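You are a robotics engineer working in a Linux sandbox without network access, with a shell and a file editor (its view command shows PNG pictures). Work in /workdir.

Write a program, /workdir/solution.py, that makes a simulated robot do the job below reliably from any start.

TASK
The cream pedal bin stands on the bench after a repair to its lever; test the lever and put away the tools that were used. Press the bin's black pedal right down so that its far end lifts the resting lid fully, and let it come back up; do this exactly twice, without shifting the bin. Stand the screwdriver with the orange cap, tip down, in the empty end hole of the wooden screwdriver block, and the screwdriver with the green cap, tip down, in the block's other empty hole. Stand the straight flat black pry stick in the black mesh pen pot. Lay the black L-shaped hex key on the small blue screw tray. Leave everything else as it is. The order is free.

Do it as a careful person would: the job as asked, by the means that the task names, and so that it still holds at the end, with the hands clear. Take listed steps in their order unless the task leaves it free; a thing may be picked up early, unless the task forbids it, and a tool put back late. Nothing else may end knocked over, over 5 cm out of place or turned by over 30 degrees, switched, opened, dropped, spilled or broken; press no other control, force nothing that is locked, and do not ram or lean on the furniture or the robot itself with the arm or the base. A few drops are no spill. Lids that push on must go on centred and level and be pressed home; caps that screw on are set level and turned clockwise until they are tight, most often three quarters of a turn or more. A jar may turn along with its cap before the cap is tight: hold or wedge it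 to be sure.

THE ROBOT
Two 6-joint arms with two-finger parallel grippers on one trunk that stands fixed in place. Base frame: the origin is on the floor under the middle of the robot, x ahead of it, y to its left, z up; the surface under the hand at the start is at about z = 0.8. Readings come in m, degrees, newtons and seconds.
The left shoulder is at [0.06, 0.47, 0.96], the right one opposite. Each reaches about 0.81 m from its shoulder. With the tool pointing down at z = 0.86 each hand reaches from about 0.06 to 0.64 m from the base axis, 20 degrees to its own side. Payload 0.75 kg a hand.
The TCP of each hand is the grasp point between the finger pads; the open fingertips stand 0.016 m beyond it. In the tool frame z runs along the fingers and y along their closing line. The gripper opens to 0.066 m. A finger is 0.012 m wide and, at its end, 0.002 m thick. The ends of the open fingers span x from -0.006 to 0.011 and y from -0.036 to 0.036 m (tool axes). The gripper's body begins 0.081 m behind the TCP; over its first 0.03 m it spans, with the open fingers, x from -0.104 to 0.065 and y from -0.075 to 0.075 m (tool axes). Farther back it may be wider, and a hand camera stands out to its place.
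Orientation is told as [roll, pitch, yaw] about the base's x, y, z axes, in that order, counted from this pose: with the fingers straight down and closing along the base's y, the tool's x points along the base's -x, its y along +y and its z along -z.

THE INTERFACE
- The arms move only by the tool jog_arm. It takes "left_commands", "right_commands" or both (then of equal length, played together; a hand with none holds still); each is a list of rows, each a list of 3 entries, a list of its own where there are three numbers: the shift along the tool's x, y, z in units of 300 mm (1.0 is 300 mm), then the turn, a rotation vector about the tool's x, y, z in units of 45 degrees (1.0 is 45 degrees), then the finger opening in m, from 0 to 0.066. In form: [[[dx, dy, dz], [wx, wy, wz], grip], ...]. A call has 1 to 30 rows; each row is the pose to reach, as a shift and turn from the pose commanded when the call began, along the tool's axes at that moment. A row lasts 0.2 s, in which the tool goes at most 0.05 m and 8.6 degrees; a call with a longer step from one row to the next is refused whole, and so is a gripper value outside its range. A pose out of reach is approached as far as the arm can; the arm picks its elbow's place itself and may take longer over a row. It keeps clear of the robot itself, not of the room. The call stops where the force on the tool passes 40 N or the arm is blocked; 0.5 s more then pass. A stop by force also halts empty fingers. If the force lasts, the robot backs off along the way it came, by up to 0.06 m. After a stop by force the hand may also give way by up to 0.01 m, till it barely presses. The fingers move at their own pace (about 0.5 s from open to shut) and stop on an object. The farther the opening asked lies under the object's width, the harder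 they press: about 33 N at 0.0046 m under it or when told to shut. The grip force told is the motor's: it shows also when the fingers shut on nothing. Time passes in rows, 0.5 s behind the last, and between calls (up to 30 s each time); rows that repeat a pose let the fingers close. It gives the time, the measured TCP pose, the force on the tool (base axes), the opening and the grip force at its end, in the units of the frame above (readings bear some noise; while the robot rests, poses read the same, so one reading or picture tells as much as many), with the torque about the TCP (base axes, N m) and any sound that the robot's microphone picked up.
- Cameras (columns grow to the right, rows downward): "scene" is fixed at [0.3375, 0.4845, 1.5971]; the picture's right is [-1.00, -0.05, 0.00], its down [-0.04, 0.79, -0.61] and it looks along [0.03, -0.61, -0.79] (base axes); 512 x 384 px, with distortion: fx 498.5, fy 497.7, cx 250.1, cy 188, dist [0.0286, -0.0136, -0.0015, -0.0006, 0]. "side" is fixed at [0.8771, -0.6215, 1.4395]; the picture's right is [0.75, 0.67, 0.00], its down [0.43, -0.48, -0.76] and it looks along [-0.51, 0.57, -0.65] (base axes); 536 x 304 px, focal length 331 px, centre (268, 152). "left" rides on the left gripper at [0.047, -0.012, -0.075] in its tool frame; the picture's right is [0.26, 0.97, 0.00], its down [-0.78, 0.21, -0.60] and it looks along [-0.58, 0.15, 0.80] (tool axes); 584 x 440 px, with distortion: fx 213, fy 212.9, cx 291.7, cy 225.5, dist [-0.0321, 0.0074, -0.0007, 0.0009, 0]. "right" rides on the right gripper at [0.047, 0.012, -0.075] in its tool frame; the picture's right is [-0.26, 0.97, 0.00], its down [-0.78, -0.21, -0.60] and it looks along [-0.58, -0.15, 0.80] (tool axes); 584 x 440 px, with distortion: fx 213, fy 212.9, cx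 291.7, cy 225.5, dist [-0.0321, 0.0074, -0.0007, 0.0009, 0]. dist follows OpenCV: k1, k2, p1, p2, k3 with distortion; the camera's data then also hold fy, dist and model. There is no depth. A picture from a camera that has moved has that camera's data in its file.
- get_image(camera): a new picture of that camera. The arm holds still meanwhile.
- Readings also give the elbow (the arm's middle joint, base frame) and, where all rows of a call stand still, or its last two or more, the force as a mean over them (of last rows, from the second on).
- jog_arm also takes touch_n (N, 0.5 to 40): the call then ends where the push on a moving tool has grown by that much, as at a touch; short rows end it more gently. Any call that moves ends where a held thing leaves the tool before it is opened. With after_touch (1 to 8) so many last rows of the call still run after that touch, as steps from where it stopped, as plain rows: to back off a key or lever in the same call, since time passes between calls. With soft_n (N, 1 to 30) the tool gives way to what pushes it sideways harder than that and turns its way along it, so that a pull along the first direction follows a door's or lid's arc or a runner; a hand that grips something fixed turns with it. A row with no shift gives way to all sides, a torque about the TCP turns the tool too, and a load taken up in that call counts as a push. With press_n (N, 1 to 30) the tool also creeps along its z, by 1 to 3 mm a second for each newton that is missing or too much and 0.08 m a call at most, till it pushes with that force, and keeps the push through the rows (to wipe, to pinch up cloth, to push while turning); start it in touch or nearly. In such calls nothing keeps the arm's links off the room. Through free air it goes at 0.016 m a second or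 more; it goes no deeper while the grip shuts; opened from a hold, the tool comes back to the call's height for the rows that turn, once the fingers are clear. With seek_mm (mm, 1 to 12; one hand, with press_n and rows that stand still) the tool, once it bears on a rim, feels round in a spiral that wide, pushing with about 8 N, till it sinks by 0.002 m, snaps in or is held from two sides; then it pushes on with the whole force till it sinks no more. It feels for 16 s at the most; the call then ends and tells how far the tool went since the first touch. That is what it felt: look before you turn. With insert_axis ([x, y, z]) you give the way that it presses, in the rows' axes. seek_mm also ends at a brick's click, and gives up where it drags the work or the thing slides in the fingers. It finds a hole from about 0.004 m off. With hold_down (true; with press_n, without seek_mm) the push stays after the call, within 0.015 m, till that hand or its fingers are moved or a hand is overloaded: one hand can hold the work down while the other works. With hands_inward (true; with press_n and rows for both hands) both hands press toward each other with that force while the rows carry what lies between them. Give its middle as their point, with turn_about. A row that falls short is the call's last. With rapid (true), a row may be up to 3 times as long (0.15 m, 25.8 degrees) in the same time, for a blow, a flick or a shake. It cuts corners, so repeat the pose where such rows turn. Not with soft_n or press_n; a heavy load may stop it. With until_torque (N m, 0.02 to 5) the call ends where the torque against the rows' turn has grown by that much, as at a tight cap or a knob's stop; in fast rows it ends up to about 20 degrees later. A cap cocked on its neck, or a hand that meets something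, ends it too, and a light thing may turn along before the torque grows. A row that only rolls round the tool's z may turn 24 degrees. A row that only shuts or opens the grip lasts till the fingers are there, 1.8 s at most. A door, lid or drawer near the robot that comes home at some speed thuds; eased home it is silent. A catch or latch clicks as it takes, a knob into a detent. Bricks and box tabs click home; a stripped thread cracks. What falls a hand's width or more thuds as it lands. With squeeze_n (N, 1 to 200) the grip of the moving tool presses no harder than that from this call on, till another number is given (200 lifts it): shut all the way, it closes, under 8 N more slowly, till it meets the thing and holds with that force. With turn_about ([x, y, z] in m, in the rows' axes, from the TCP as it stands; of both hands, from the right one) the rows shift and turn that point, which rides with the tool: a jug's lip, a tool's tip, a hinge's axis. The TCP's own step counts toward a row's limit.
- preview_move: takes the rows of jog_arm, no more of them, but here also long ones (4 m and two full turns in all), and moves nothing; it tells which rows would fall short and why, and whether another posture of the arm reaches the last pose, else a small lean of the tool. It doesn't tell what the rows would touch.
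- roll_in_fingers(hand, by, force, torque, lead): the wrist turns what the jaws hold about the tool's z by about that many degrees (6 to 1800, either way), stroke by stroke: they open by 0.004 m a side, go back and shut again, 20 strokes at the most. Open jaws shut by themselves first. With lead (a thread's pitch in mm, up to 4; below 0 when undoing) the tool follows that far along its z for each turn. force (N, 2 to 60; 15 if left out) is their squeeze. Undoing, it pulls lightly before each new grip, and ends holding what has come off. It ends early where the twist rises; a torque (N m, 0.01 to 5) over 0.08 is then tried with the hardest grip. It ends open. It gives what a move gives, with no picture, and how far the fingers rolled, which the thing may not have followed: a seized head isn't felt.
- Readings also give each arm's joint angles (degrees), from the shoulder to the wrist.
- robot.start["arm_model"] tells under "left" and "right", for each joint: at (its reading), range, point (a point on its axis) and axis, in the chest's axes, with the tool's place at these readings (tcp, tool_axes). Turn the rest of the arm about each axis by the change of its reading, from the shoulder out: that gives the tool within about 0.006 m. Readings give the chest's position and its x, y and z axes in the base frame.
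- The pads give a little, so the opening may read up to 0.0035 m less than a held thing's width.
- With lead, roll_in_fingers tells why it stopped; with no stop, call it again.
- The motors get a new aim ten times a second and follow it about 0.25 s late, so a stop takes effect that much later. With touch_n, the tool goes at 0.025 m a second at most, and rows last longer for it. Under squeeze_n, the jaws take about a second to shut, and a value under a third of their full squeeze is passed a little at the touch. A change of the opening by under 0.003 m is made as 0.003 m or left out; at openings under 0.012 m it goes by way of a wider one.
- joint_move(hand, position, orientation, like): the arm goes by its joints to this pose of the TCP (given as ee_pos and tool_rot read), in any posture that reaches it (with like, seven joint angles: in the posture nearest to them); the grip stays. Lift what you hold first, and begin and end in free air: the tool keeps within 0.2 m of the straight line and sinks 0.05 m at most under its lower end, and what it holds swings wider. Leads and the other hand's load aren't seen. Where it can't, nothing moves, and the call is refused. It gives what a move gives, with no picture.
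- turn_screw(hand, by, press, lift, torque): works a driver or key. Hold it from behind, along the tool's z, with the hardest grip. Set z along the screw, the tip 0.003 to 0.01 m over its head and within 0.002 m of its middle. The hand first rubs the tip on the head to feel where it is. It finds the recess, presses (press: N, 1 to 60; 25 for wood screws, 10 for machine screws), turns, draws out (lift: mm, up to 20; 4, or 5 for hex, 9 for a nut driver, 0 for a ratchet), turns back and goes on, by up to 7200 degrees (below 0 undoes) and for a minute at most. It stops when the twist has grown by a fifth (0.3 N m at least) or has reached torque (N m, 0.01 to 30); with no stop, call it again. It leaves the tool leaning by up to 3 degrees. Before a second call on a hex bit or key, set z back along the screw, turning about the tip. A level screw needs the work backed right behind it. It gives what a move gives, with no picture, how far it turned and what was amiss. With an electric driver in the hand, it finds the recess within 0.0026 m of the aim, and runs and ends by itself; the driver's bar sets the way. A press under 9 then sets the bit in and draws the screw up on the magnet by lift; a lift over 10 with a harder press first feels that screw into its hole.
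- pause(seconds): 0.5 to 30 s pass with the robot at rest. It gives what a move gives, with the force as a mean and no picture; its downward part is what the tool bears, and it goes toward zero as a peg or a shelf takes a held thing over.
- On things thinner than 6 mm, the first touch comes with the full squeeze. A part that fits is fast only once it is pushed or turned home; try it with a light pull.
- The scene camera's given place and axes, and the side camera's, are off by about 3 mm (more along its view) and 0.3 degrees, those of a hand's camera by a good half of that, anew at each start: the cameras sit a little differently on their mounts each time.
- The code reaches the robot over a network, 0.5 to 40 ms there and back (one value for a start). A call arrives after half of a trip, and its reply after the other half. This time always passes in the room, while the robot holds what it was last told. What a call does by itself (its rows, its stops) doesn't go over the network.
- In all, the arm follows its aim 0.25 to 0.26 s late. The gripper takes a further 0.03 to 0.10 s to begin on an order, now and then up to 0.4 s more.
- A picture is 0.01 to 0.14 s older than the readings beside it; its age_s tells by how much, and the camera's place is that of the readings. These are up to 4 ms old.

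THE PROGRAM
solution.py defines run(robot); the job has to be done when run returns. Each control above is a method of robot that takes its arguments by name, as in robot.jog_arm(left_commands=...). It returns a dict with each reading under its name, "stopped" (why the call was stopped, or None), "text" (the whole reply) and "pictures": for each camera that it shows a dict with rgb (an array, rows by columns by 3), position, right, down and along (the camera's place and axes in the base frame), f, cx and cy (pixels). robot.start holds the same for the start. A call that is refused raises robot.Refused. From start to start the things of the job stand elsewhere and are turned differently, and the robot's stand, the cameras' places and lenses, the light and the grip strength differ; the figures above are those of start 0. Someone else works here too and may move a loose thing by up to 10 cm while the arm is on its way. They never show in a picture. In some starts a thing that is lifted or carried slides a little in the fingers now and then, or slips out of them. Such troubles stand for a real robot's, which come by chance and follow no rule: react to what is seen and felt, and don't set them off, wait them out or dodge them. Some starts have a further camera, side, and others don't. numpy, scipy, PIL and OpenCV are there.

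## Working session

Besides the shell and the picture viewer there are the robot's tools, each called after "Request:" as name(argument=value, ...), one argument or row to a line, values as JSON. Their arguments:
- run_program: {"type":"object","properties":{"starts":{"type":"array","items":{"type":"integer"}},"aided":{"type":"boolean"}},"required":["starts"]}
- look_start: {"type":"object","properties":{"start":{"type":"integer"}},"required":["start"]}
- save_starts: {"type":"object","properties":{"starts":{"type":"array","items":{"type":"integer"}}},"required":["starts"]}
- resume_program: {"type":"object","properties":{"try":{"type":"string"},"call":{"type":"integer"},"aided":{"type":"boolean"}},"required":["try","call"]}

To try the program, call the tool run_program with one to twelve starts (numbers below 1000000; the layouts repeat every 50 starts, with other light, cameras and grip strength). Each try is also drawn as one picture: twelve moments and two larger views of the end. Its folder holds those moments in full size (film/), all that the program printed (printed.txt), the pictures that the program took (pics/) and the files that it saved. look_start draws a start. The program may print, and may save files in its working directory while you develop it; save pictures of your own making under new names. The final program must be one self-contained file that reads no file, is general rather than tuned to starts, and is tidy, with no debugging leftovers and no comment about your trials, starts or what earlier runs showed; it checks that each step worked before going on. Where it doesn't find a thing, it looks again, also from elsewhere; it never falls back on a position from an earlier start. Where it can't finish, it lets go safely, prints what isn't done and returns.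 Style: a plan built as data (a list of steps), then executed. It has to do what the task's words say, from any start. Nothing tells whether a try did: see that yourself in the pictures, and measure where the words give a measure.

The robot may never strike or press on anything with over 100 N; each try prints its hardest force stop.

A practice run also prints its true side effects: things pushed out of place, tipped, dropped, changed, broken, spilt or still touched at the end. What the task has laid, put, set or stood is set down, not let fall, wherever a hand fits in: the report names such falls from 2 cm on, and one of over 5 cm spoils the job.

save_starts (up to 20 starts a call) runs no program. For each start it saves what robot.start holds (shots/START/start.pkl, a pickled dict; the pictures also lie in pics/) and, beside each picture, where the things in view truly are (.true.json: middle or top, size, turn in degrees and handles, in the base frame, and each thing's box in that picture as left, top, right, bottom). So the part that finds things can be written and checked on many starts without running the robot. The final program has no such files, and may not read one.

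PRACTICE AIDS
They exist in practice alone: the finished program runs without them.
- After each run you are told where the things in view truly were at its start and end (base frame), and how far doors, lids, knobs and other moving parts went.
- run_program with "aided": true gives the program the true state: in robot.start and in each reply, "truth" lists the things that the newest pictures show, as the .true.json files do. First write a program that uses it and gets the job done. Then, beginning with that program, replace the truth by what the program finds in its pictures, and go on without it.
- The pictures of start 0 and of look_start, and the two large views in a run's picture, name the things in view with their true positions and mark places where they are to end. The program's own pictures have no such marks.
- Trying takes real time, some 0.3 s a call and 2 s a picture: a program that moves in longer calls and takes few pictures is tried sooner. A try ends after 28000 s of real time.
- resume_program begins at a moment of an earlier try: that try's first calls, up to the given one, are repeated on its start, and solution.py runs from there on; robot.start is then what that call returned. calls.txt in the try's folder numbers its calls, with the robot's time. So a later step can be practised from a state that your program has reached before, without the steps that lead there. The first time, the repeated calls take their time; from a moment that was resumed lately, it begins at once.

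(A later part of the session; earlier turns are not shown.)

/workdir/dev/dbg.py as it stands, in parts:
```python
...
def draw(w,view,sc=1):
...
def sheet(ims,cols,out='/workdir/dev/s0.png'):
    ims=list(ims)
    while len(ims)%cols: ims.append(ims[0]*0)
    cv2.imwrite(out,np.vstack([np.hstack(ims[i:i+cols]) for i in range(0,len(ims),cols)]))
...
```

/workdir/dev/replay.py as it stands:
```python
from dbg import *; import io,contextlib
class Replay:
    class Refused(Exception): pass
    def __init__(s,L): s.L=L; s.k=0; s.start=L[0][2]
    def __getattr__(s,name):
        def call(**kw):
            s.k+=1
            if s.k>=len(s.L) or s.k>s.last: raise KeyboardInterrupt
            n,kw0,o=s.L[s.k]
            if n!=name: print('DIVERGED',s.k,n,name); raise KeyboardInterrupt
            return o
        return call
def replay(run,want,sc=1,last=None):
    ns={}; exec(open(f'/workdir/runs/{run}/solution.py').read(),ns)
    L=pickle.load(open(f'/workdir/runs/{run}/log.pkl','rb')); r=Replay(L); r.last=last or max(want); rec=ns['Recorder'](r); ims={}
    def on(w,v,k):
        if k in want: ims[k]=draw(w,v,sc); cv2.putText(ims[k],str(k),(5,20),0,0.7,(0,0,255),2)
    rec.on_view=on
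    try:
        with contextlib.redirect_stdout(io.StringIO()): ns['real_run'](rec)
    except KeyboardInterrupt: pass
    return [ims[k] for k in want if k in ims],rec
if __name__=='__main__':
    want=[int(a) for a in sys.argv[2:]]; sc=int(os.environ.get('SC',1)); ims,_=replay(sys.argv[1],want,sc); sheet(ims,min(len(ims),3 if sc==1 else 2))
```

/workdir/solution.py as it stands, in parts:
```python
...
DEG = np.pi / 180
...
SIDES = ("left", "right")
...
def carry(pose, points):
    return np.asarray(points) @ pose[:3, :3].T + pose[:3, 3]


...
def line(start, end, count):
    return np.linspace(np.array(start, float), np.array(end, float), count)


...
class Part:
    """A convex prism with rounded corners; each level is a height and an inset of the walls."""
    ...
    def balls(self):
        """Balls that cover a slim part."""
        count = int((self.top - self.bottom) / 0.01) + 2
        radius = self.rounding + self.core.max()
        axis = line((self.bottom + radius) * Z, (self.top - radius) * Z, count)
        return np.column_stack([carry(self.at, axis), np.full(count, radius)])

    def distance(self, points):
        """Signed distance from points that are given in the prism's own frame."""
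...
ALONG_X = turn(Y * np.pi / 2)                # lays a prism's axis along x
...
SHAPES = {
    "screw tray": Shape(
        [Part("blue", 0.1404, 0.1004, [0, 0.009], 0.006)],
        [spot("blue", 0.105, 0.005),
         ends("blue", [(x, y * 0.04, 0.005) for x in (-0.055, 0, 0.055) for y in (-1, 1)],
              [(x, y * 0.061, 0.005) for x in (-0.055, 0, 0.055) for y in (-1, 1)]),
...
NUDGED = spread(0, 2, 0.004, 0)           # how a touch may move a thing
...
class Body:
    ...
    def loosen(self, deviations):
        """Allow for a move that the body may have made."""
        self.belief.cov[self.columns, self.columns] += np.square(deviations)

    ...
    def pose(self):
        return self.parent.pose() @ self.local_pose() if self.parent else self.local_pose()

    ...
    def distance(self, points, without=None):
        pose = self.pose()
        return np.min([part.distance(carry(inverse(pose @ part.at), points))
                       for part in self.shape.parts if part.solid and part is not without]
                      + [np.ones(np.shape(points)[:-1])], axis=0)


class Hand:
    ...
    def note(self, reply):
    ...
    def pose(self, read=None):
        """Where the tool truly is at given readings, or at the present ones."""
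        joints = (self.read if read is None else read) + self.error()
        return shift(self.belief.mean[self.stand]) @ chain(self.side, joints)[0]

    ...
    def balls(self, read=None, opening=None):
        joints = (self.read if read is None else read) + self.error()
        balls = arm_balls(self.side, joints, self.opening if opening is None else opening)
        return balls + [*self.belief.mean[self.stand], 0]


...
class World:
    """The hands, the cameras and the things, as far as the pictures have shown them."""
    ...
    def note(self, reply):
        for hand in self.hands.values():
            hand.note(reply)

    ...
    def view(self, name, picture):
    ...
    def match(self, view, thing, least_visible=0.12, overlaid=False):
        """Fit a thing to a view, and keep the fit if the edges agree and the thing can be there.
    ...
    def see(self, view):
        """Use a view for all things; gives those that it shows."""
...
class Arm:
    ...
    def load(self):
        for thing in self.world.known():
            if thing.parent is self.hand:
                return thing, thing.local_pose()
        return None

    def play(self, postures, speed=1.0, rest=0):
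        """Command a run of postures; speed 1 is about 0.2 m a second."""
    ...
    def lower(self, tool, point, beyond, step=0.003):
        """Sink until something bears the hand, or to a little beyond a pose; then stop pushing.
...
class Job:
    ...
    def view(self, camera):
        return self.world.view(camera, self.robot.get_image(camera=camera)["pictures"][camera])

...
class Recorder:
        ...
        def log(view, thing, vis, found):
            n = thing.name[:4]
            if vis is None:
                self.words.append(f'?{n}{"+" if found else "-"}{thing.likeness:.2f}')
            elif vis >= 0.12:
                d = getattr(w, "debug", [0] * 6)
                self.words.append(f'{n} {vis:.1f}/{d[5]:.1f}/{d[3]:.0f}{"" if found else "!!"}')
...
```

View /workdir/dev/s1.png

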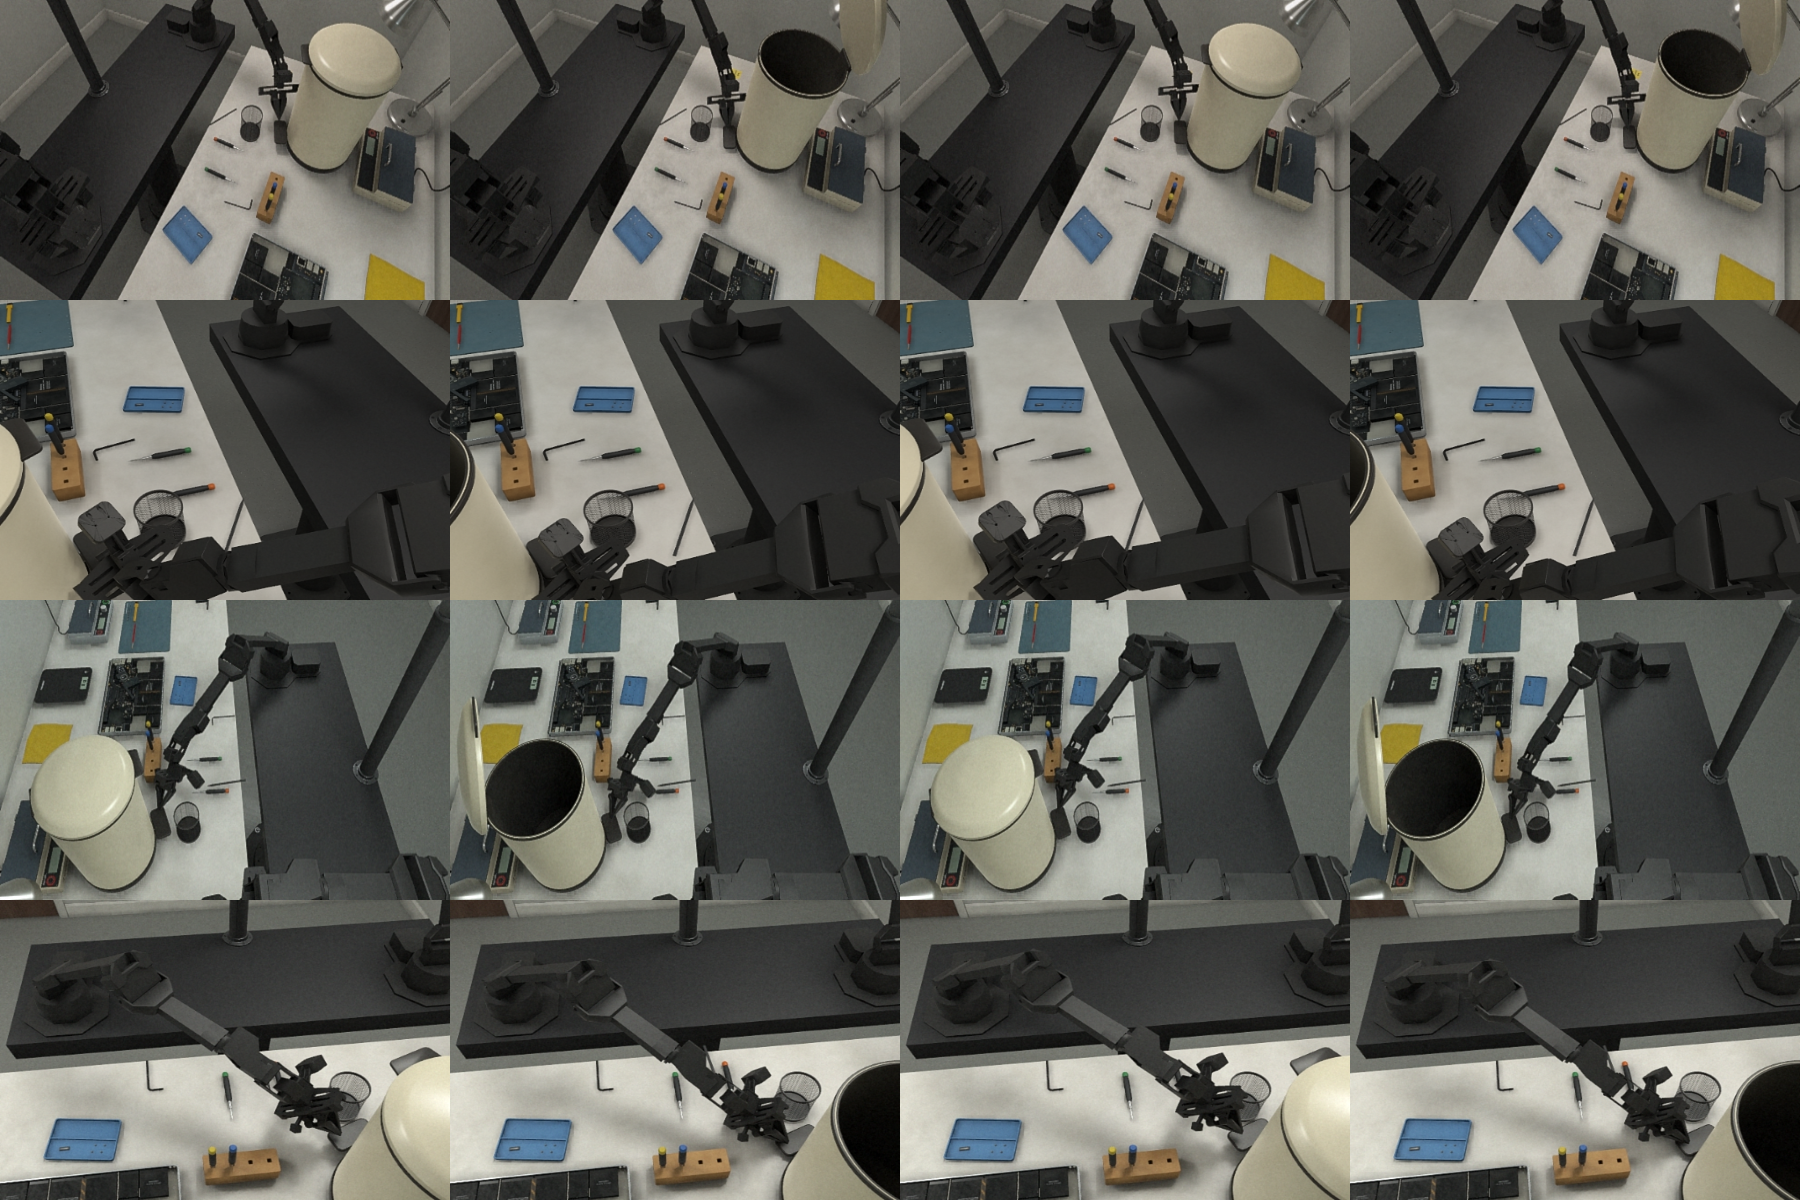

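```bash
cd /workdir/dev; cat > track.py <<'E'
from dbg import *; import io,contextlib,replay
run=sys.argv[1]; names=sys.argv[2:]
ns={}; exec(open(f'/workdir/runs/{run}/solution.py').read(),ns)
L=pickle.load(open(f'/workdir/runs/{run}/log.pkl','rb')); r=replay.Replay(L); r.last=10**9; rec=ns['Recorder'](r); out=[]; last={}
def on(w,v,k):
    for n in names:
        t=w.things[n]
        if t.base is not None:
            p=t.pose()[:3,3]*1000
            if n not in last or np.abs(p-last[n]).max()>1.5: out.append(f'{k} {v.camera.name} {n} {np.round(p,1)}'); last[n]=p
rec.on_view=on
try:
    with contextlib.redirect_stdout(io.StringIO()): ns['real_run'](rec)
except KeyboardInterrupt: pass
print('\n'.join(out))
E
export OMP_NUM_THREADS=1 OPENBLAS_NUM_THREADS=1; python track.py 010_start1 "pen pot" "screw tray" bin > t1.txt &
python replay.py 010_start32 130 132 300 417 227 236; wait; cat t1.txt; python - <<'E'
import pickle
for r in ('010_start1','010_start32'):
    L=pickle.load(open(f'/workdir/runs/{r}/log.pkl','rb'))
    for k,(n,kw,o) in enumerate(L):
        for l in o.get('text','').splitlines():
            if 'sound' in l.lower() or 'thud' in l or 'stopped' in l: print(r,k,o.get('clock'),l[:260])
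E
grep -v -E "      (low|settle)" ../runs/010_start1/printed.txt | cut -c1-170 | tail -n 75
```

```text
0 left pen pot [450.4 121.9 800. ]
0 left bin [561.  151.6 800. ]
0 right pen pot [447.2 113.2 800. ]
0 right screw tray [ 409.6 -306.1  800. ]
0 right bin [558.2 140.2 800. ]
3 right pen pot [450.6 113.  800.1]
3 right screw tray [ 403.3 -306.4  800. ]
3 right bin [562.4 137.6 800. ]
6 right pen pot [451.8 109.5 800. ]
6 right screw tray [ 399.4 -308.3  800. ]
6 right bin [566.  133.6 800.1]
11 left pen pot [455.8 108.2 800.1]
11 left screw tray [ 401.2 -309.   800.1]
11 left bin [570.6 131.9 800.1]
13 left pen pot [458.  107.7 800.1]
13 left bin [572.8 130.9 800.1]
15 left bin [574.4 129.4 800.1]
17 left pen pot [459.6 107.2 800. ]
141 right screw tray [ 398.9 -311.5  800.1]
356 right pen pot [478.4  85.3 800. ]
010_start1 50 66.6 heard: thud
010_start1 89 107.0 heard: thud
010_start32 59 76.2 heard: thud
010_start32 105 119.5 heard: thud
010_start32 174 197.5 stopped in row 6 (right hand): the held thing left the tool; the commanded pose is now the measured one
010_start32 197 226.1 stopped in row 5 (right hand): the held thing left the tool; the commanded pose is now the measured one
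   grip 0.0125 height 1.0
   [241] right scre 0.2/1.0/0 bloc 0.3/0.8/4 oran 0.6/0.9/0 pen  0.3/0.9/1
   spot cost 0.57
   [244] right bloc 0.3/1.0/0 blue 0.9/1.0/1 yell 0.8/1.0/0 oran 0.6/1.0/0 gree 0.9/1.0/0 bin 0.3/0.9/0
   [254] right bloc 0.1/1.0/0 blue 0.3/1.0/1 yell 0.6/1.0/0 oran 0.6/1.0/0 gree 0.1/1.0/0!!
   doubt 1.6 True True
   [257] left scre 0.5/0.8/1 bloc 0.8/1.0/4 oran 0.5/1.0/1 gree 0.2/1.0/0 pen  0.7/1.0/0 pry  1.0/0.8/0
   doubt 1.0 True True
   miss [  1.   -0.2 -42.7]
   [277] right bloc 0.3/0.8/0 blue 0.7/1.0/0 yell 0.3/1.0/0 oran 0.6/1.0/0 gree 0.6/1.0/1
   rest [ 0.7 -1.2 -8.2]
   spot cost 0.56
   [280] right bloc 0.3/1.0/0 blue 0.9/1.0/2 yell 0.8/1.0/2 oran 0.6/1.0/0 gree 0.8/1.0/3 bin 0.2/0.9/0
   [286] right bloc 0.1/0.9/0!! blue 0.3/1.0/3 yell 0.6/1.0/1 oran 0.6/1.0/0 gree 0.1/0.6/0!!
   doubt 1.5 True True
   [289] left scre 0.5/0.9/1 bloc 0.8/1.0/5 oran 0.5/1.0/1 gree 0.2/0.8/0 pen  0.7/1.0/0 pry  1.0/0.8/1
   doubt 1.0 True True
   miss [  1.   -1.5 -43.5]
   [296] right bloc 0.1/1.0/0 blue 0.3/1.0/2 yell 0.6/1.0/0 oran 0.6/1.0/0
   miss [  0.2  -0.  -49.8]
   [316] right bloc 0.2/0.8/0 blue 0.7/1.0/0 yell 0.2/1.0/0 oran 0.6/1.0/0 gree 0.6/0.9/2
   rest [ 0.1 -1.2 -1.7]
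   [320] right bloc 0.4/1.0/0 blue 0.7/1.0/1 yell 0.6/1.0/0 oran 0.9/1.0/5 gree 0.7/1.0/1
   after True [-0.0502 -0.004   0.1337] [-0.04  0.03 -1.  ]
== stand the pry stick in the pen pot
   grasp cost 0.32 left [ 0.21  0.   -0.98] [-0.98  0.   -0.21] [-0.051 -0.     0.016]
   [325] left pry  1.0/0.9/0
   [327] left pry  1.0/0.9/0
   grip 0.0048 height 2.4
   [344] left pen  0.1/1.0/0 pry  0.2/1.0/0
   spot cost 0.25
   [347] left bloc 0.7/1.0/1 blue 0.8/1.0/2 yell 0.7/1.0/0 oran 0.9/1.0/0 gree 0.9/1.0/1 bin 0.4/0.9/0 pry  0.2/0.9/0
   [353] left bloc 0.4/1.0/0 blue 0.7/1.0/1 yell 0.8/1.0/0 oran 0.9/1.0/0 gree 0.9/1.0/0 bin 0.2/0.9/0 pry  0.2/0.9/0
   doubt 9.4 True False
   [356] right pen  0.5/0.2/0!! pen  0.5/0.2/0!! bin 0.2/1.0/0 pry  0.5/0.7/0 ?pen +0.69
   doubt 8.6 True True
   [358] right bloc 0.1/1.0/1 blue 0.4/1.0/2 oran 0.9/1.0/0 gree 0.7/1.0/0 pen  0.7/1.0/0 bin 0.4/0.9/0 pry  0.9/0.9/0 ?pen +0.80
   doubt 8.9 True True
   [360] right pen  0.7/1.0/0 bin 0.2/1.0/0 pry  0.7/0.8/0 ?pen +0.84
   doubt 9.2 True True
   miss [  19.4  -21.7 -119.2]
   spot cost 0.27
   [364] left bloc 0.7/1.0/0 blue 0.8/1.0/1 yell 0.8/0.9/0 oran 0.9/1.0/0 gree 0.9/1.0/0 bin 0.4/0.9/0 pry  0.2/1.0/0 ?pen -0.84
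   [370] left bloc 0.3/1.0/1 blue 0.7/1.0/0 yell 0.8/1.0/0 oran 0.9/1.0/0 gree 0.9/1.0/0 pry  0.2/1.0/0 ?pen -0.84
   doubt 6.8 True False
   [373] right pen  0.6/1.0/0 bin 0.2/1.0/0 pry  0.5/0.7/0 ?pen +0.84
   doubt 4.0 True True
   [375] right bloc 0.1/0.7/0!! blue 0.6/1.0/1 yell 0.2/1.0/0 oran 0.8/1.0/0 gree 0.7/1.0/0 pen  0.8/1.0/0 bin 0.4/0.9/0 pry  0.8/0.8/0 ?pen +0.89
   doubt 4.6 True True
   [377] right scre 0.2/1.0/1 oran 0.2/1.0/0 pen  0.7/1.0/0 bin 0.3/0.9/0 pry  0.7/0.8/0
   doubt 3.9 True True
   miss [   0.7   -1.4 -116.9]
   [382] left bloc 0.3/1.0/1 blue 0.7/1.0/1 yell 0.8/1.0/0 oran 0.9/1.0/0 gree 0.8/1.0/0 pry  0.2/1.0/0
   rest [   0.1   -0.5 -115.6]
   spot cost 0.22
   [384] left bloc 0.7/1.0/0 blue 0.8/1.0/0 yell 0.8/0.9/0 oran 0.9/1.0/0 gree 0.9/1.0/0 bin 0.4/0.9/0 pry  0.2/1.0/0
   [390] left bloc 0.2/1.0/0 blue 0.7/1.0/2 yell 0.8/1.0/0 oran 0.8/1.0/0 gree 0.8/1.0/0 pry  0.2/1.0/0
   doubt 8.0 True False
   [393] right pen  0.6/1.0/0 bin 0.2/1.0/0 pry  0.5/0.7/0
   doubt 3.4 True True
   miss [  -0.4   -1.7 -118.5]
   [399] left bloc 0.3/1.0/0 blue 0.7/1.0/1 yell 0.8/1.0/0 oran 0.9/1.0/0 gree 0.8/1.0/0 pry  0.2/1.0/0
   rest [  -0.6   -1.7 -112. ]
   spot cost 0.21
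   [401] left bloc 0.6/1.0/0 blue 0.9/1.0/0 yell 0.7/1.0/0 oran 0.9/1.0/0 gree 0.9/1.0/0 bin 0.4/0.9/0 pry  0.1/1.0/0
   [407] left blue 0.4/1.0/0 yell 0.4/0.9/1 oran 0.6/1.0/0 gree 0.6/1.0/0 bin 0.2/0.9/0 pry  0.2/1.0/0
   doubt 8.1 True False
   [410] right pen  0.7/1.0/0 bin 0.2/1.0/0 pry  0.5/0.7/0
   doubt 3.0 True True
   miss [  -0.6   -2.  -116.4]
   [442] left bloc 0.6/1.0/0 blue 0.2/1.0/0 yell 0.2/1.0/0 oran 0.6/0.9/0 gree 0.4/1.0/0 bin 0.5/0.9/0
   rest [-5.2 -2.8 10.1]
   [446] left bloc 0.8/0.9/0 blue 0.3/1.0/0 yell 0.2/1.0/0 oran 0.8/1.0/0 gree 0.4/1.0/0 pen  0.4/1.0/0 bin 0.4/0.9/0 pry  0.3/1.0/0
   after True [0.0121 0.0042 0.0596] [-0.39 -0.12 -0.92]
== take the hands clear
```

View /workdir/dev/s0.png

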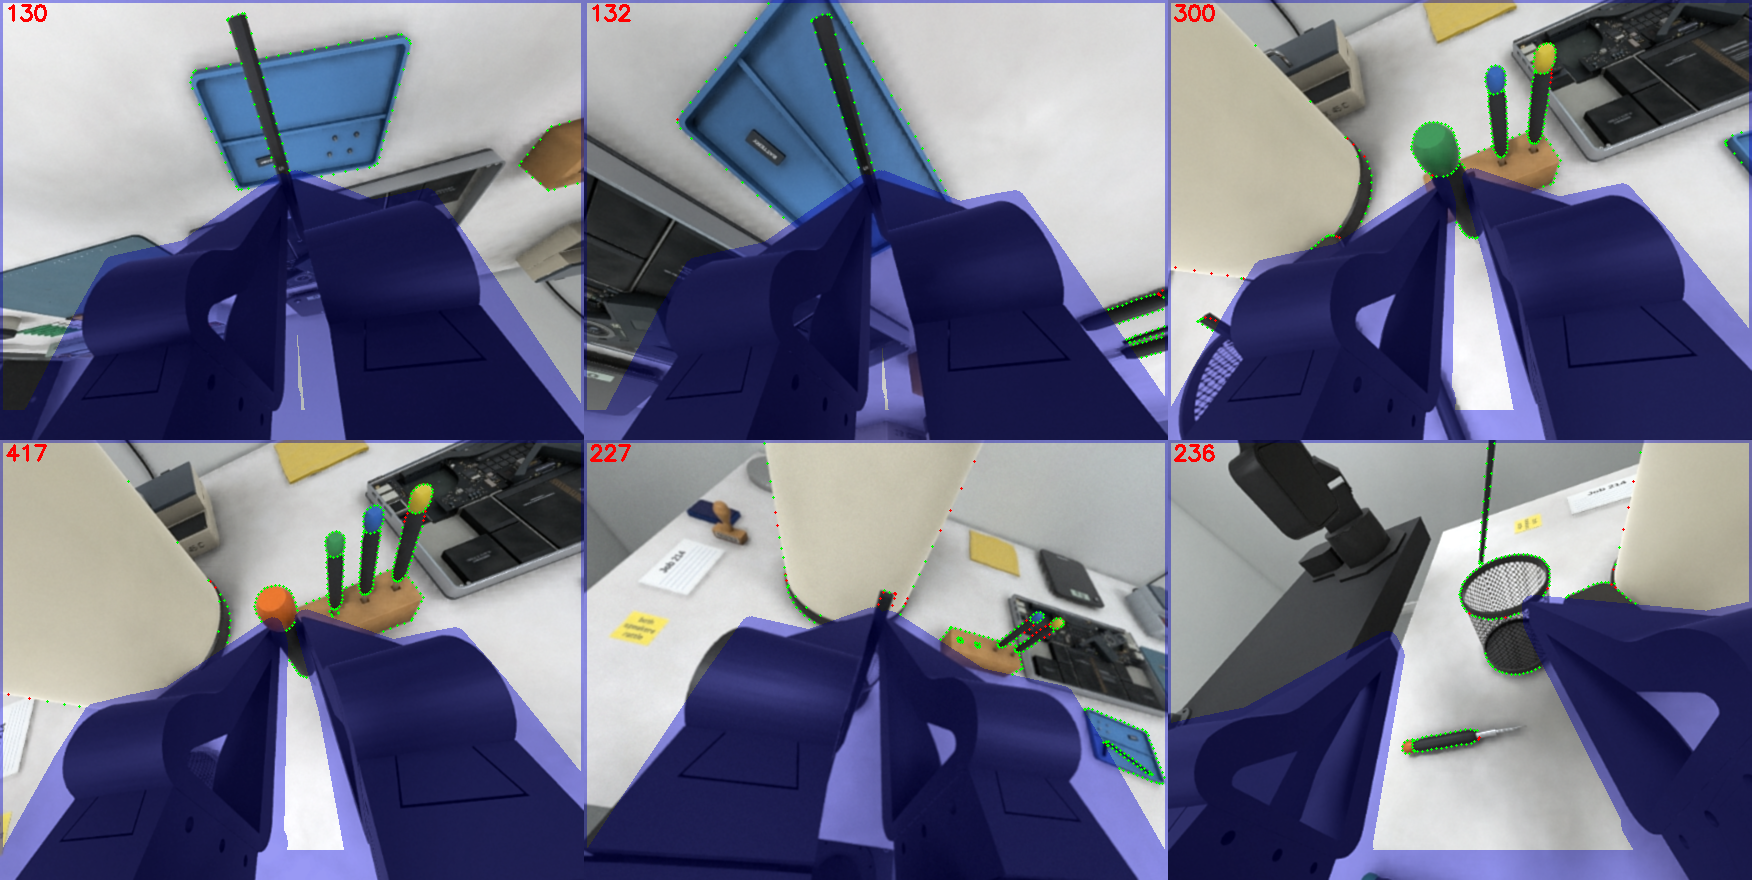

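```bash
cd /workdir/dev; export OMP_NUM_THREADS=1 OPENBLAS_NUM_THREADS=1; python replay.py 010_start1 327 344 347 353 356 442; p=../runs/010_start1/printed.txt; awk '/\[257\]/,/\[277\]/' $p | cut -c1-120; awk '/\[377\]/,/\[399\]/' $p | cut -c1-120;  p=../runs/010_start32/printed.txt;  awk '/\[322\]/,/\[340\]/' $p | cut -c1-120; awk '/\[417\]/,/\[436\]/' $p | cut -c1-120
```

```text
   [257] left scre 0.5/0.8/1 bloc 0.8/1.0/4 oran 0.5/1.0/1 gree 0.2/1.0/0 pen  0.7/1.0/0 pry  1.0/0.8/0
   doubt 1.0 True True
   miss [  1.   -0.2 -42.7]
      low [0.2 0.3 0. ] trail 3.0 [-2.9 -2.2  3.5]
      low [ 0.   0.5 -2.6] trail 3.4 [4.7 6.  4.3]
      low [-0.8  0.2 -6. ] trail 3.0 [4.5 6.8 4.3]
      low [-0.6  0.3 -7.7] trail 4.3 [-1.2 -1.   3.9]
      low [-0.1  0.4 -9.2] trail 5.8 [3.8 5.1 5.8]
      low [ -0.6   0.1 -11.9] trail 6.1 [3.6 4.5 6.1]
      low [ -1.   -0.2 -15.1] trail 5.9 [ 0.1 -0.2  4.2]
      low [ -1.1   0.2 -18.8] trail 5.2 [-0.2  0.3  4.3]
      low [ -1.1   0.9 -21.1] trail 5.9 [3.4 5.4 6.1]
      low [ -0.8   1.1 -24.2] trail 5.8 [3.  4.4 5. ]
      low [ -0.7   1.1 -26.7] trail 6.3 [2.7 3.7 4.9]
      low [ -0.6   1.  -30.3] trail 5.7 [1.8 2.6 5. ]
      low [ -0.5   1.2 -32.4] trail 6.6 [2.4 3.3 4.5]
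      low [ -0.2   1.7 -34.3] trail 7.7 [3.1 3.5 6.4]
      low [  0.7   1.7 -34.5] trail 10.5 [5.8 8.8 7.2]
      low [  1.6   1.6 -34.6] trail 13.4 [ 9.8 13.1  8.7]
   [277] right bloc 0.3/0.8/0 blue 0.7/1.0/0 yell 0.3/1.0/0 oran 0.6/1.0/0 gree 0.6/1.0/1
   [377] right scre 0.2/1.0/1 oran 0.2/1.0/0 pen  0.7/1.0/0 bin 0.3/0.9/0 pry  0.7/0.8/0
   doubt 3.9 True True
   miss [   0.7   -1.4 -116.9]
      low [ 0.7 -0.7 -0.7] trail 4.3 [ 2.5 -2.4  6. ]
   [382] left bloc 0.3/1.0/1 blue 0.7/1.0/1 yell 0.8/1.0/0 oran 0.9/1.0/0 gree 0.8/1.0/0 pry  0.2/1.0/0
   rest [   0.1   -0.5 -115.6]
   spot cost 0.22
   [384] left bloc 0.7/1.0/0 blue 0.8/1.0/0 yell 0.8/0.9/0 oran 0.9/1.0/0 gree 0.9/1.0/0 bin 0.4/0.9/0 pry  0.2/1.0/0
      settle [-1.4  3.  -5.2] [-0.32 -0.28 -0.29 -0.16  0.17 -0.19]
      settle [-0.5 -0.8 -0.4] [-0.25 -0.38 -0.17 -0.14 -0.03  0.09]
   [390] left bloc 0.2/1.0/0 blue 0.7/1.0/2 yell 0.8/1.0/0 oran 0.8/1.0/0 gree 0.8/1.0/0 pry  0.2/1.0/0
   doubt 8.0 True False
   [393] right pen  0.6/1.0/0 bin 0.2/1.0/0 pry  0.5/0.7/0
   doubt 3.4 True True
   miss [  -0.4   -1.7 -118.5]
      low [ 0.7 -0.5 -1.3] trail 3.7 [ 0.5 -1.5  5.4]
      low [ 0.2  0.  -5.9] trail 4.1 [ 1.3 -1.7  6.1]
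   [399] left bloc 0.3/1.0/0 blue 0.7/1.0/1 yell 0.8/1.0/0 oran 0.9/1.0/0 gree 0.8/1.0/0 pry  0.2/1.0/0
   [322] right bloc 0.1/1.0/1!! blue 0.3/1.0/0 yell 0.5/1.0/0 gree 0.5/1.0/0 ?pen -0.81
   miss [  0.    0.1 -48.6]
      low [ 0.3  0.2 -2.2] trail 0.8 [2.1 2.2 4.9]
      low [ 0.4  0.1 -5. ] trail 1.0 [1.8 2.7 6. ]
      low [-0.  -0.4 -7.8] trail 1.2 [2.  2.9 5.3]
      low [ -0.4  -0.3 -10.6] trail 1.4 [0.1 1.5 4.8]
      low [ -0.2  -0.  -12.9] trail 2.1 [1.1 2.2 5.2]
      low [ -0.6  -0.1 -15.9] trail 2.1 [1.7 1.8 5.4]
      low [ -0.5  -0.1 -18.7] trail 2.3 [2.2 2.2 5.5]
      low [ -0.7  -0.3 -21. ] trail 3.0 [1.5 2.7 5.9]
      low [ -0.7  -0.3 -25. ] trail 2.0 [1.5 3.1 4.8]
      low [ -1.2  -0.4 -29.2] trail 0.8 [-1.8 -1.9  4.2]
      low [ -0.8   0.1 -32. ] trail 1.0 [-0.3 -1.2  4.7]
      low [ -0.7   0.6 -34.7] trail 1.3 [1.9 2.8 4. ]
      low [ -0.4   1.  -37.4] trail 1.6 [1.6 3.3 5.3]
      low [ -0.3   1.2 -40.2] trail 1.8 [0.9 1.7 5.6]
      low [  0.3   1.2 -40.4] trail 4.6 [-7.3 -8.   6.2]
      low [  0.3   1.2 -40.4] trail 7.6 [-3.7 -4.1  7. ]
   [340] right blue 0.6/1.0/0 yell 0.8/1.0/0 gree 0.5/1.0/0 ?pen -0.81
   [417] right bloc 0.3/1.0/0 blue 0.9/1.0/1 yell 0.8/0.9/1 oran 0.4/1.0/1 gree 0.8/1.0/0 ?pen -0.81
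      settle [-2.8  0.3 -5.4] [-0.2  -0.67  0.22  0.53  0.1   0.25]
      settle [ 0.7 -0.4  0.2] [-0.11 -0.4  -0.31  0.72  0.52 -0.09]
      settle [-0.9  0.1 -0.1] [-0.12 -0.51  0.04  0.31  0.18  0.13]
      settle [ 0.5 -0.1  0.7] [-0.21 -0.57  0.11  0.67  0.03 -0.07]
   [427] right bloc 0.1/1.0/0 blue 0.6/1.0/1 yell 0.6/1.0/1 oran 0.4/1.0/0 gree 0.2/1.0/0 ?pen -0.81
   doubt 1.8 True True
   [430] left scre 0.8/0.8/0 bloc 0.8/0.9/1 oran 0.4/1.0/1 gree 0.3/0.9/0 pen  0.5/1.0/0 pry  0.6/0.9/0 hex  0.9/0.8/2 ?
   doubt 1.0 True True
   miss [ -0.1  -1.  -42.6]
      low [-0.1  0.1 -0.1] trail 2.9 [1.7 2.2 4.1]
      low [ 0.3  0.8 -0.7] trail 5.3 [1.  3.2 4.8]
   [436] right blue 0.6/1.0/0 yell 0.6/1.0/1 oran 0.4/1.0/0 gree 0.2/1.0/0 ?pen -0.81
```

View /workdir/dev/s0.png

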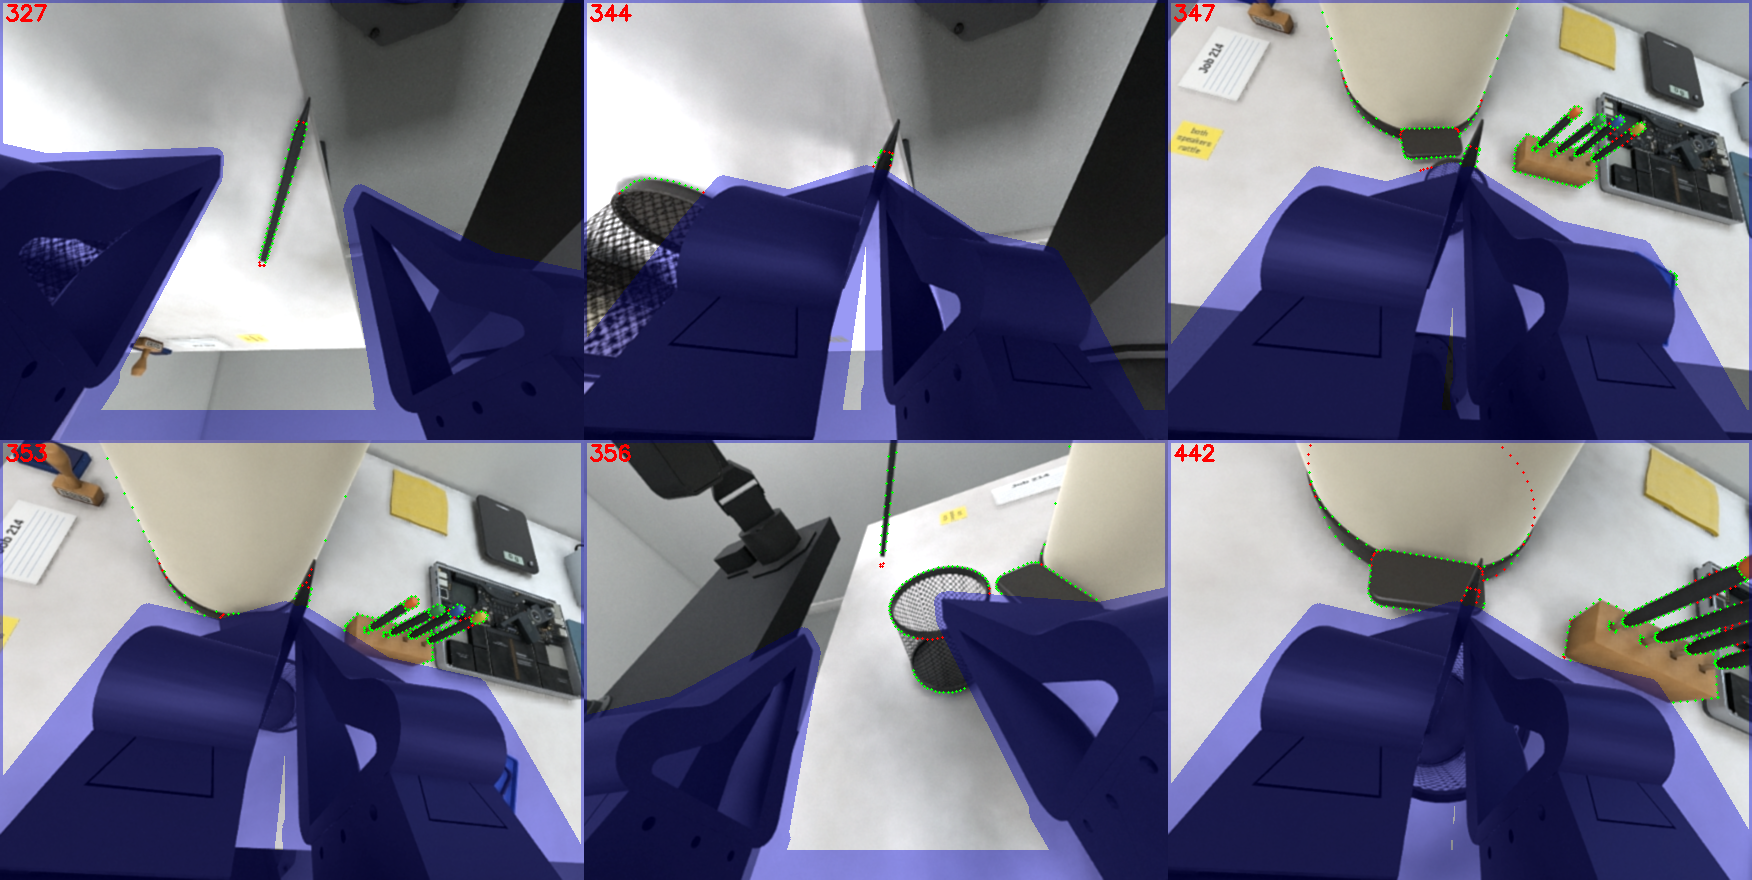

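```bash
cd /workdir/dev; export OMP_NUM_THREADS=1 OPENBLAS_NUM_THREADS=1; cat > clear.py <<'E'
from dbg import *; import io,contextlib,replay
run=sys.argv[1]; k0,k1=int(sys.argv[2]),int(sys.argv[3]); name=sys.argv[4]
ns={}; exec(open(f'/workdir/runs/{run}/solution.py').read(),ns)
L=pickle.load(open(f'/workdir/runs/{run}/log.pkl','rb')); r=replay.Replay(L); r.last=k1; rec=ns['Recorder'](r); out=[]
A=ns['Arm']; play=A.play
def p2(s,postures,*a,**kw):
    if len(rec.log)>k0:
        t=s.world.things[name]
        for a0,b0 in zip([s.sent,*postures],postures):
            for q in line(a0,b0,8):
                B=s.hand.balls(q); d=(t.distance(B[:,:3])-B[:,3]); e=9
                if s.load():
                    H=np.vstack([p.balls() for p in s.load()[0].shape.parts]); e=(t.distance(carry(s.hand.pose(q)@s.load()[1],H[:,:3]))-H[:,3]).min()
                out.append(f'{len(rec.log)} {s.side} tcp {s.hand.pose(q)[:3,3]*1000} hand {d.min()*1000:.0f} ({d.argmin()}) load {e*1000:.0f} q {q/DEG}')
    return play(s,postures,*a,**kw)
A.play=p2
try:
    with contextlib.redirect_stdout(io.StringIO()): ns['real_run'](rec)
except KeyboardInterrupt: pass
print('\n'.join(out))
E
python clear.py 010_start1 344 346 "pen pot" > t1.txt &
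cat > stick.py <<'E'
from dbg import *
World.debug_log=lambda *a:None
ims=[]
for lv in ([(-0.0705, 0.002), -0.05, 0.05, (0.0705, 0.002)],):
  SHAPES['pry stick'].parts=[Part("black", 0.0042, 0.0068, lv, 0.0021, ALONG_X)]
  for run,ks in (('010_start1',(325,327)),('010_start32',(206,208)),('008_start0',(284,286))):
    L=pickle.load(open(f'/workdir/runs/{run}/log.pkl','rb')); w=World(); w.note(L[0][2])
    for s in SIDES: w.see(w.view(s,L[0][2]['pictures'][s]))
    for k,(n,kw,o) in enumerate(L[:ks[1]+1]):
        if n=='jog_arm': w.note(o)
        if n=='get_image' and kw['camera'] in SIDES and (k<20 or k>ks[0]-10):
            v=w.view(kw['camera'],o['pictures'][kw['camera']]); t=w.things['pry stick']
            if k==ks[0]: t.loosen(NUDGED)
            w.see(v)
            if k in ks: ims.append(draw(w,v)); print(run,k,t.pose()[:3,3]*1000,w.match(v,t))
sheet(ims,3)
E
python stick.py; wait; cat t1.txt
```

```text
010_start1 325 [332.6 126.  802. ] (np.float64(1.0), np.float64(0.9833333333333333))
010_start1 327 [332.6 126.2 802. ] (np.float64(1.0), np.float64(0.9666666666666667))
010_start32 206 [289.8 -13.3 801.9] (np.float64(1.0), np.float64(0.85))
010_start32 208 [289.4 -13.4 801.9] (np.float64(1.0), np.float64(0.9))
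008_start0 284 [355.1 -23.2 802. ] (np.float64(1.0), np.float64(0.7333333333333333))
008_start0 286 [355.  -23.2 802. ] (np.float64(1.0), np.float64(0.7333333333333333))
345 left tcp [312.8  90.3 860.9] hand 75 (48) load 72 q [ -60.8   29.7   87.2   11.2   69.2 -127.9]
345 left tcp [312.3  90.6 865.3] hand 78 (48) load 73 q [ -60.9   29.4   86.7   11.2   70.2 -127.7]
345 left tcp [311.7  91.  869.7] hand 81 (48) load 73 q [ -60.9   29.2   86.3   11.1   71.2 -127.5]
345 left tcp [311.1  91.4 874.1] hand 84 (48) load 74 q [ -61.    28.9   85.9   11.1   72.2 -127.3]
345 left tcp [310.5  91.8 878.5] hand 88 (48) load 75 q [ -61.    28.6   85.5   11.    73.2 -127.1]
345 left tcp [309.8  92.2 883. ] hand 90 (42) load 75 q [ -61.1   28.3   85.    11.    74.2 -126.9]
345 left tcp [309.1  92.7 887.4] hand 92 (39) load 76 q [ -61.1   28.1   84.6   10.9   75.2 -126.6]
345 left tcp [308.4  93.2 891.9] hand 94 (39) load 77 q [ -61.2   27.8   84.2   10.9   76.3 -126.4]
345 left tcp [308.4  93.2 891.9] hand 94 (39) load 77 q [ -61.2   27.8   84.2   10.9   76.3 -126.4]
345 left tcp [325.2  97.  911.3] hand 86 (33) load 6 q [-61.5  25.   85.6  17.   74.2 -95.8]
345 left tcp [341.  100.2 932.8] hand 76 (0) load 25 q [-61.9  22.2  87.   23.1  72.1 -65.2]
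345 left tcp [355.5 102.8 956.2] hand 72 (0) load 50 q [-62.2  19.4  88.4  29.2  70.  -34.6]
345 left tcp [368.3 105.  981.4] hand 82 (24) load 72 q [-62.6  16.7  89.8  35.3  68.   -3.9]
345 left tcp [ 379.2  106.7 1008.1] hand 101 (24) load 86 q [-62.9  13.9  91.2  41.4  65.9  26.7]
345 left tcp [ 387.9  108.3 1036. ] hand 128 (24) load 87 q [-63.3  11.1  92.6  47.5  63.8  57.3]
345 left tcp [ 394.3  109.7 1064.9] hand 157 (24) load 78 q [-63.7   8.3  94.   53.6  61.8  87.9]
345 left tcp [ 394.3  109.7 1064.9] hand 157 (24) load 78 q [-63.7   8.3  94.   53.6  61.8  87.9]
345 left tcp [ 394.3  109.7 1065.2] hand 158 (24) load 78 q [-63.7   8.3  94.   53.7  61.8  88.2]
345 left tcp [ 394.4  109.7 1065.5] hand 158 (24) load 78 q [-63.7   8.3  94.   53.7  61.7  88.5]
345 left tcp [ 394.4  109.7 1065.7] hand 158 (24) load 78 q [-63.7   8.3  94.   53.8  61.7  88.8]
345 left tcp [ 394.5  109.7 1066. ] hand 159 (24) load 78 q [-63.7   8.2  94.   53.8  61.7  89.1]
345 left tcp [ 394.5  109.7 1066.3] hand 159 (24) load 78 q [-63.7   8.2  94.   53.9  61.7  89.4]
345 left tcp [ 394.6  109.7 1066.5] hand 159 (24) load 78 q [-63.7   8.2  94.   54.   61.7  89.7]
345 left tcp [ 394.6  109.8 1066.8] hand 160 (24) load 78 q [-63.7   8.2  94.1  54.   61.6  89.9]
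345 left tcp [ 394.6  109.8 1066.8] hand 160 (24) load 78 q [-63.7   8.2  94.1  54.   61.6  89.9]
345 left tcp [ 394.7  109.8 1067. ] hand 160 (24) load 78 q [-63.7   8.1  94.1  54.   61.6  90.1]
345 left tcp [ 394.7  109.8 1067.1] hand 160 (24) load 78 q [-63.7   8.1  94.1  54.1  61.6  90.2]
345 left tcp [ 394.7  109.8 1067.2] hand 160 (24) load 78 q [-63.7   8.1  94.1  54.1  61.6  90.4]
345 left tcp [ 394.7  109.8 1067.4] hand 160 (24) load 78 q [-63.7   8.1  94.1  54.1  61.6  90.5]
345 left tcp [ 394.7  109.8 1067.5] hand 160 (24) load 78 q [-63.7   8.1  94.1  54.2  61.6  90.7]
345 left tcp [ 394.8  109.8 1067.6] hand 160 (24) load 78 q [-63.7   8.1  94.1  54.2  61.6  90.8]
345 left tcp [ 394.8  109.8 1067.8] hand 161 (24) load 78 q [-63.7   8.1  94.1  54.2  61.6  90.9]
```

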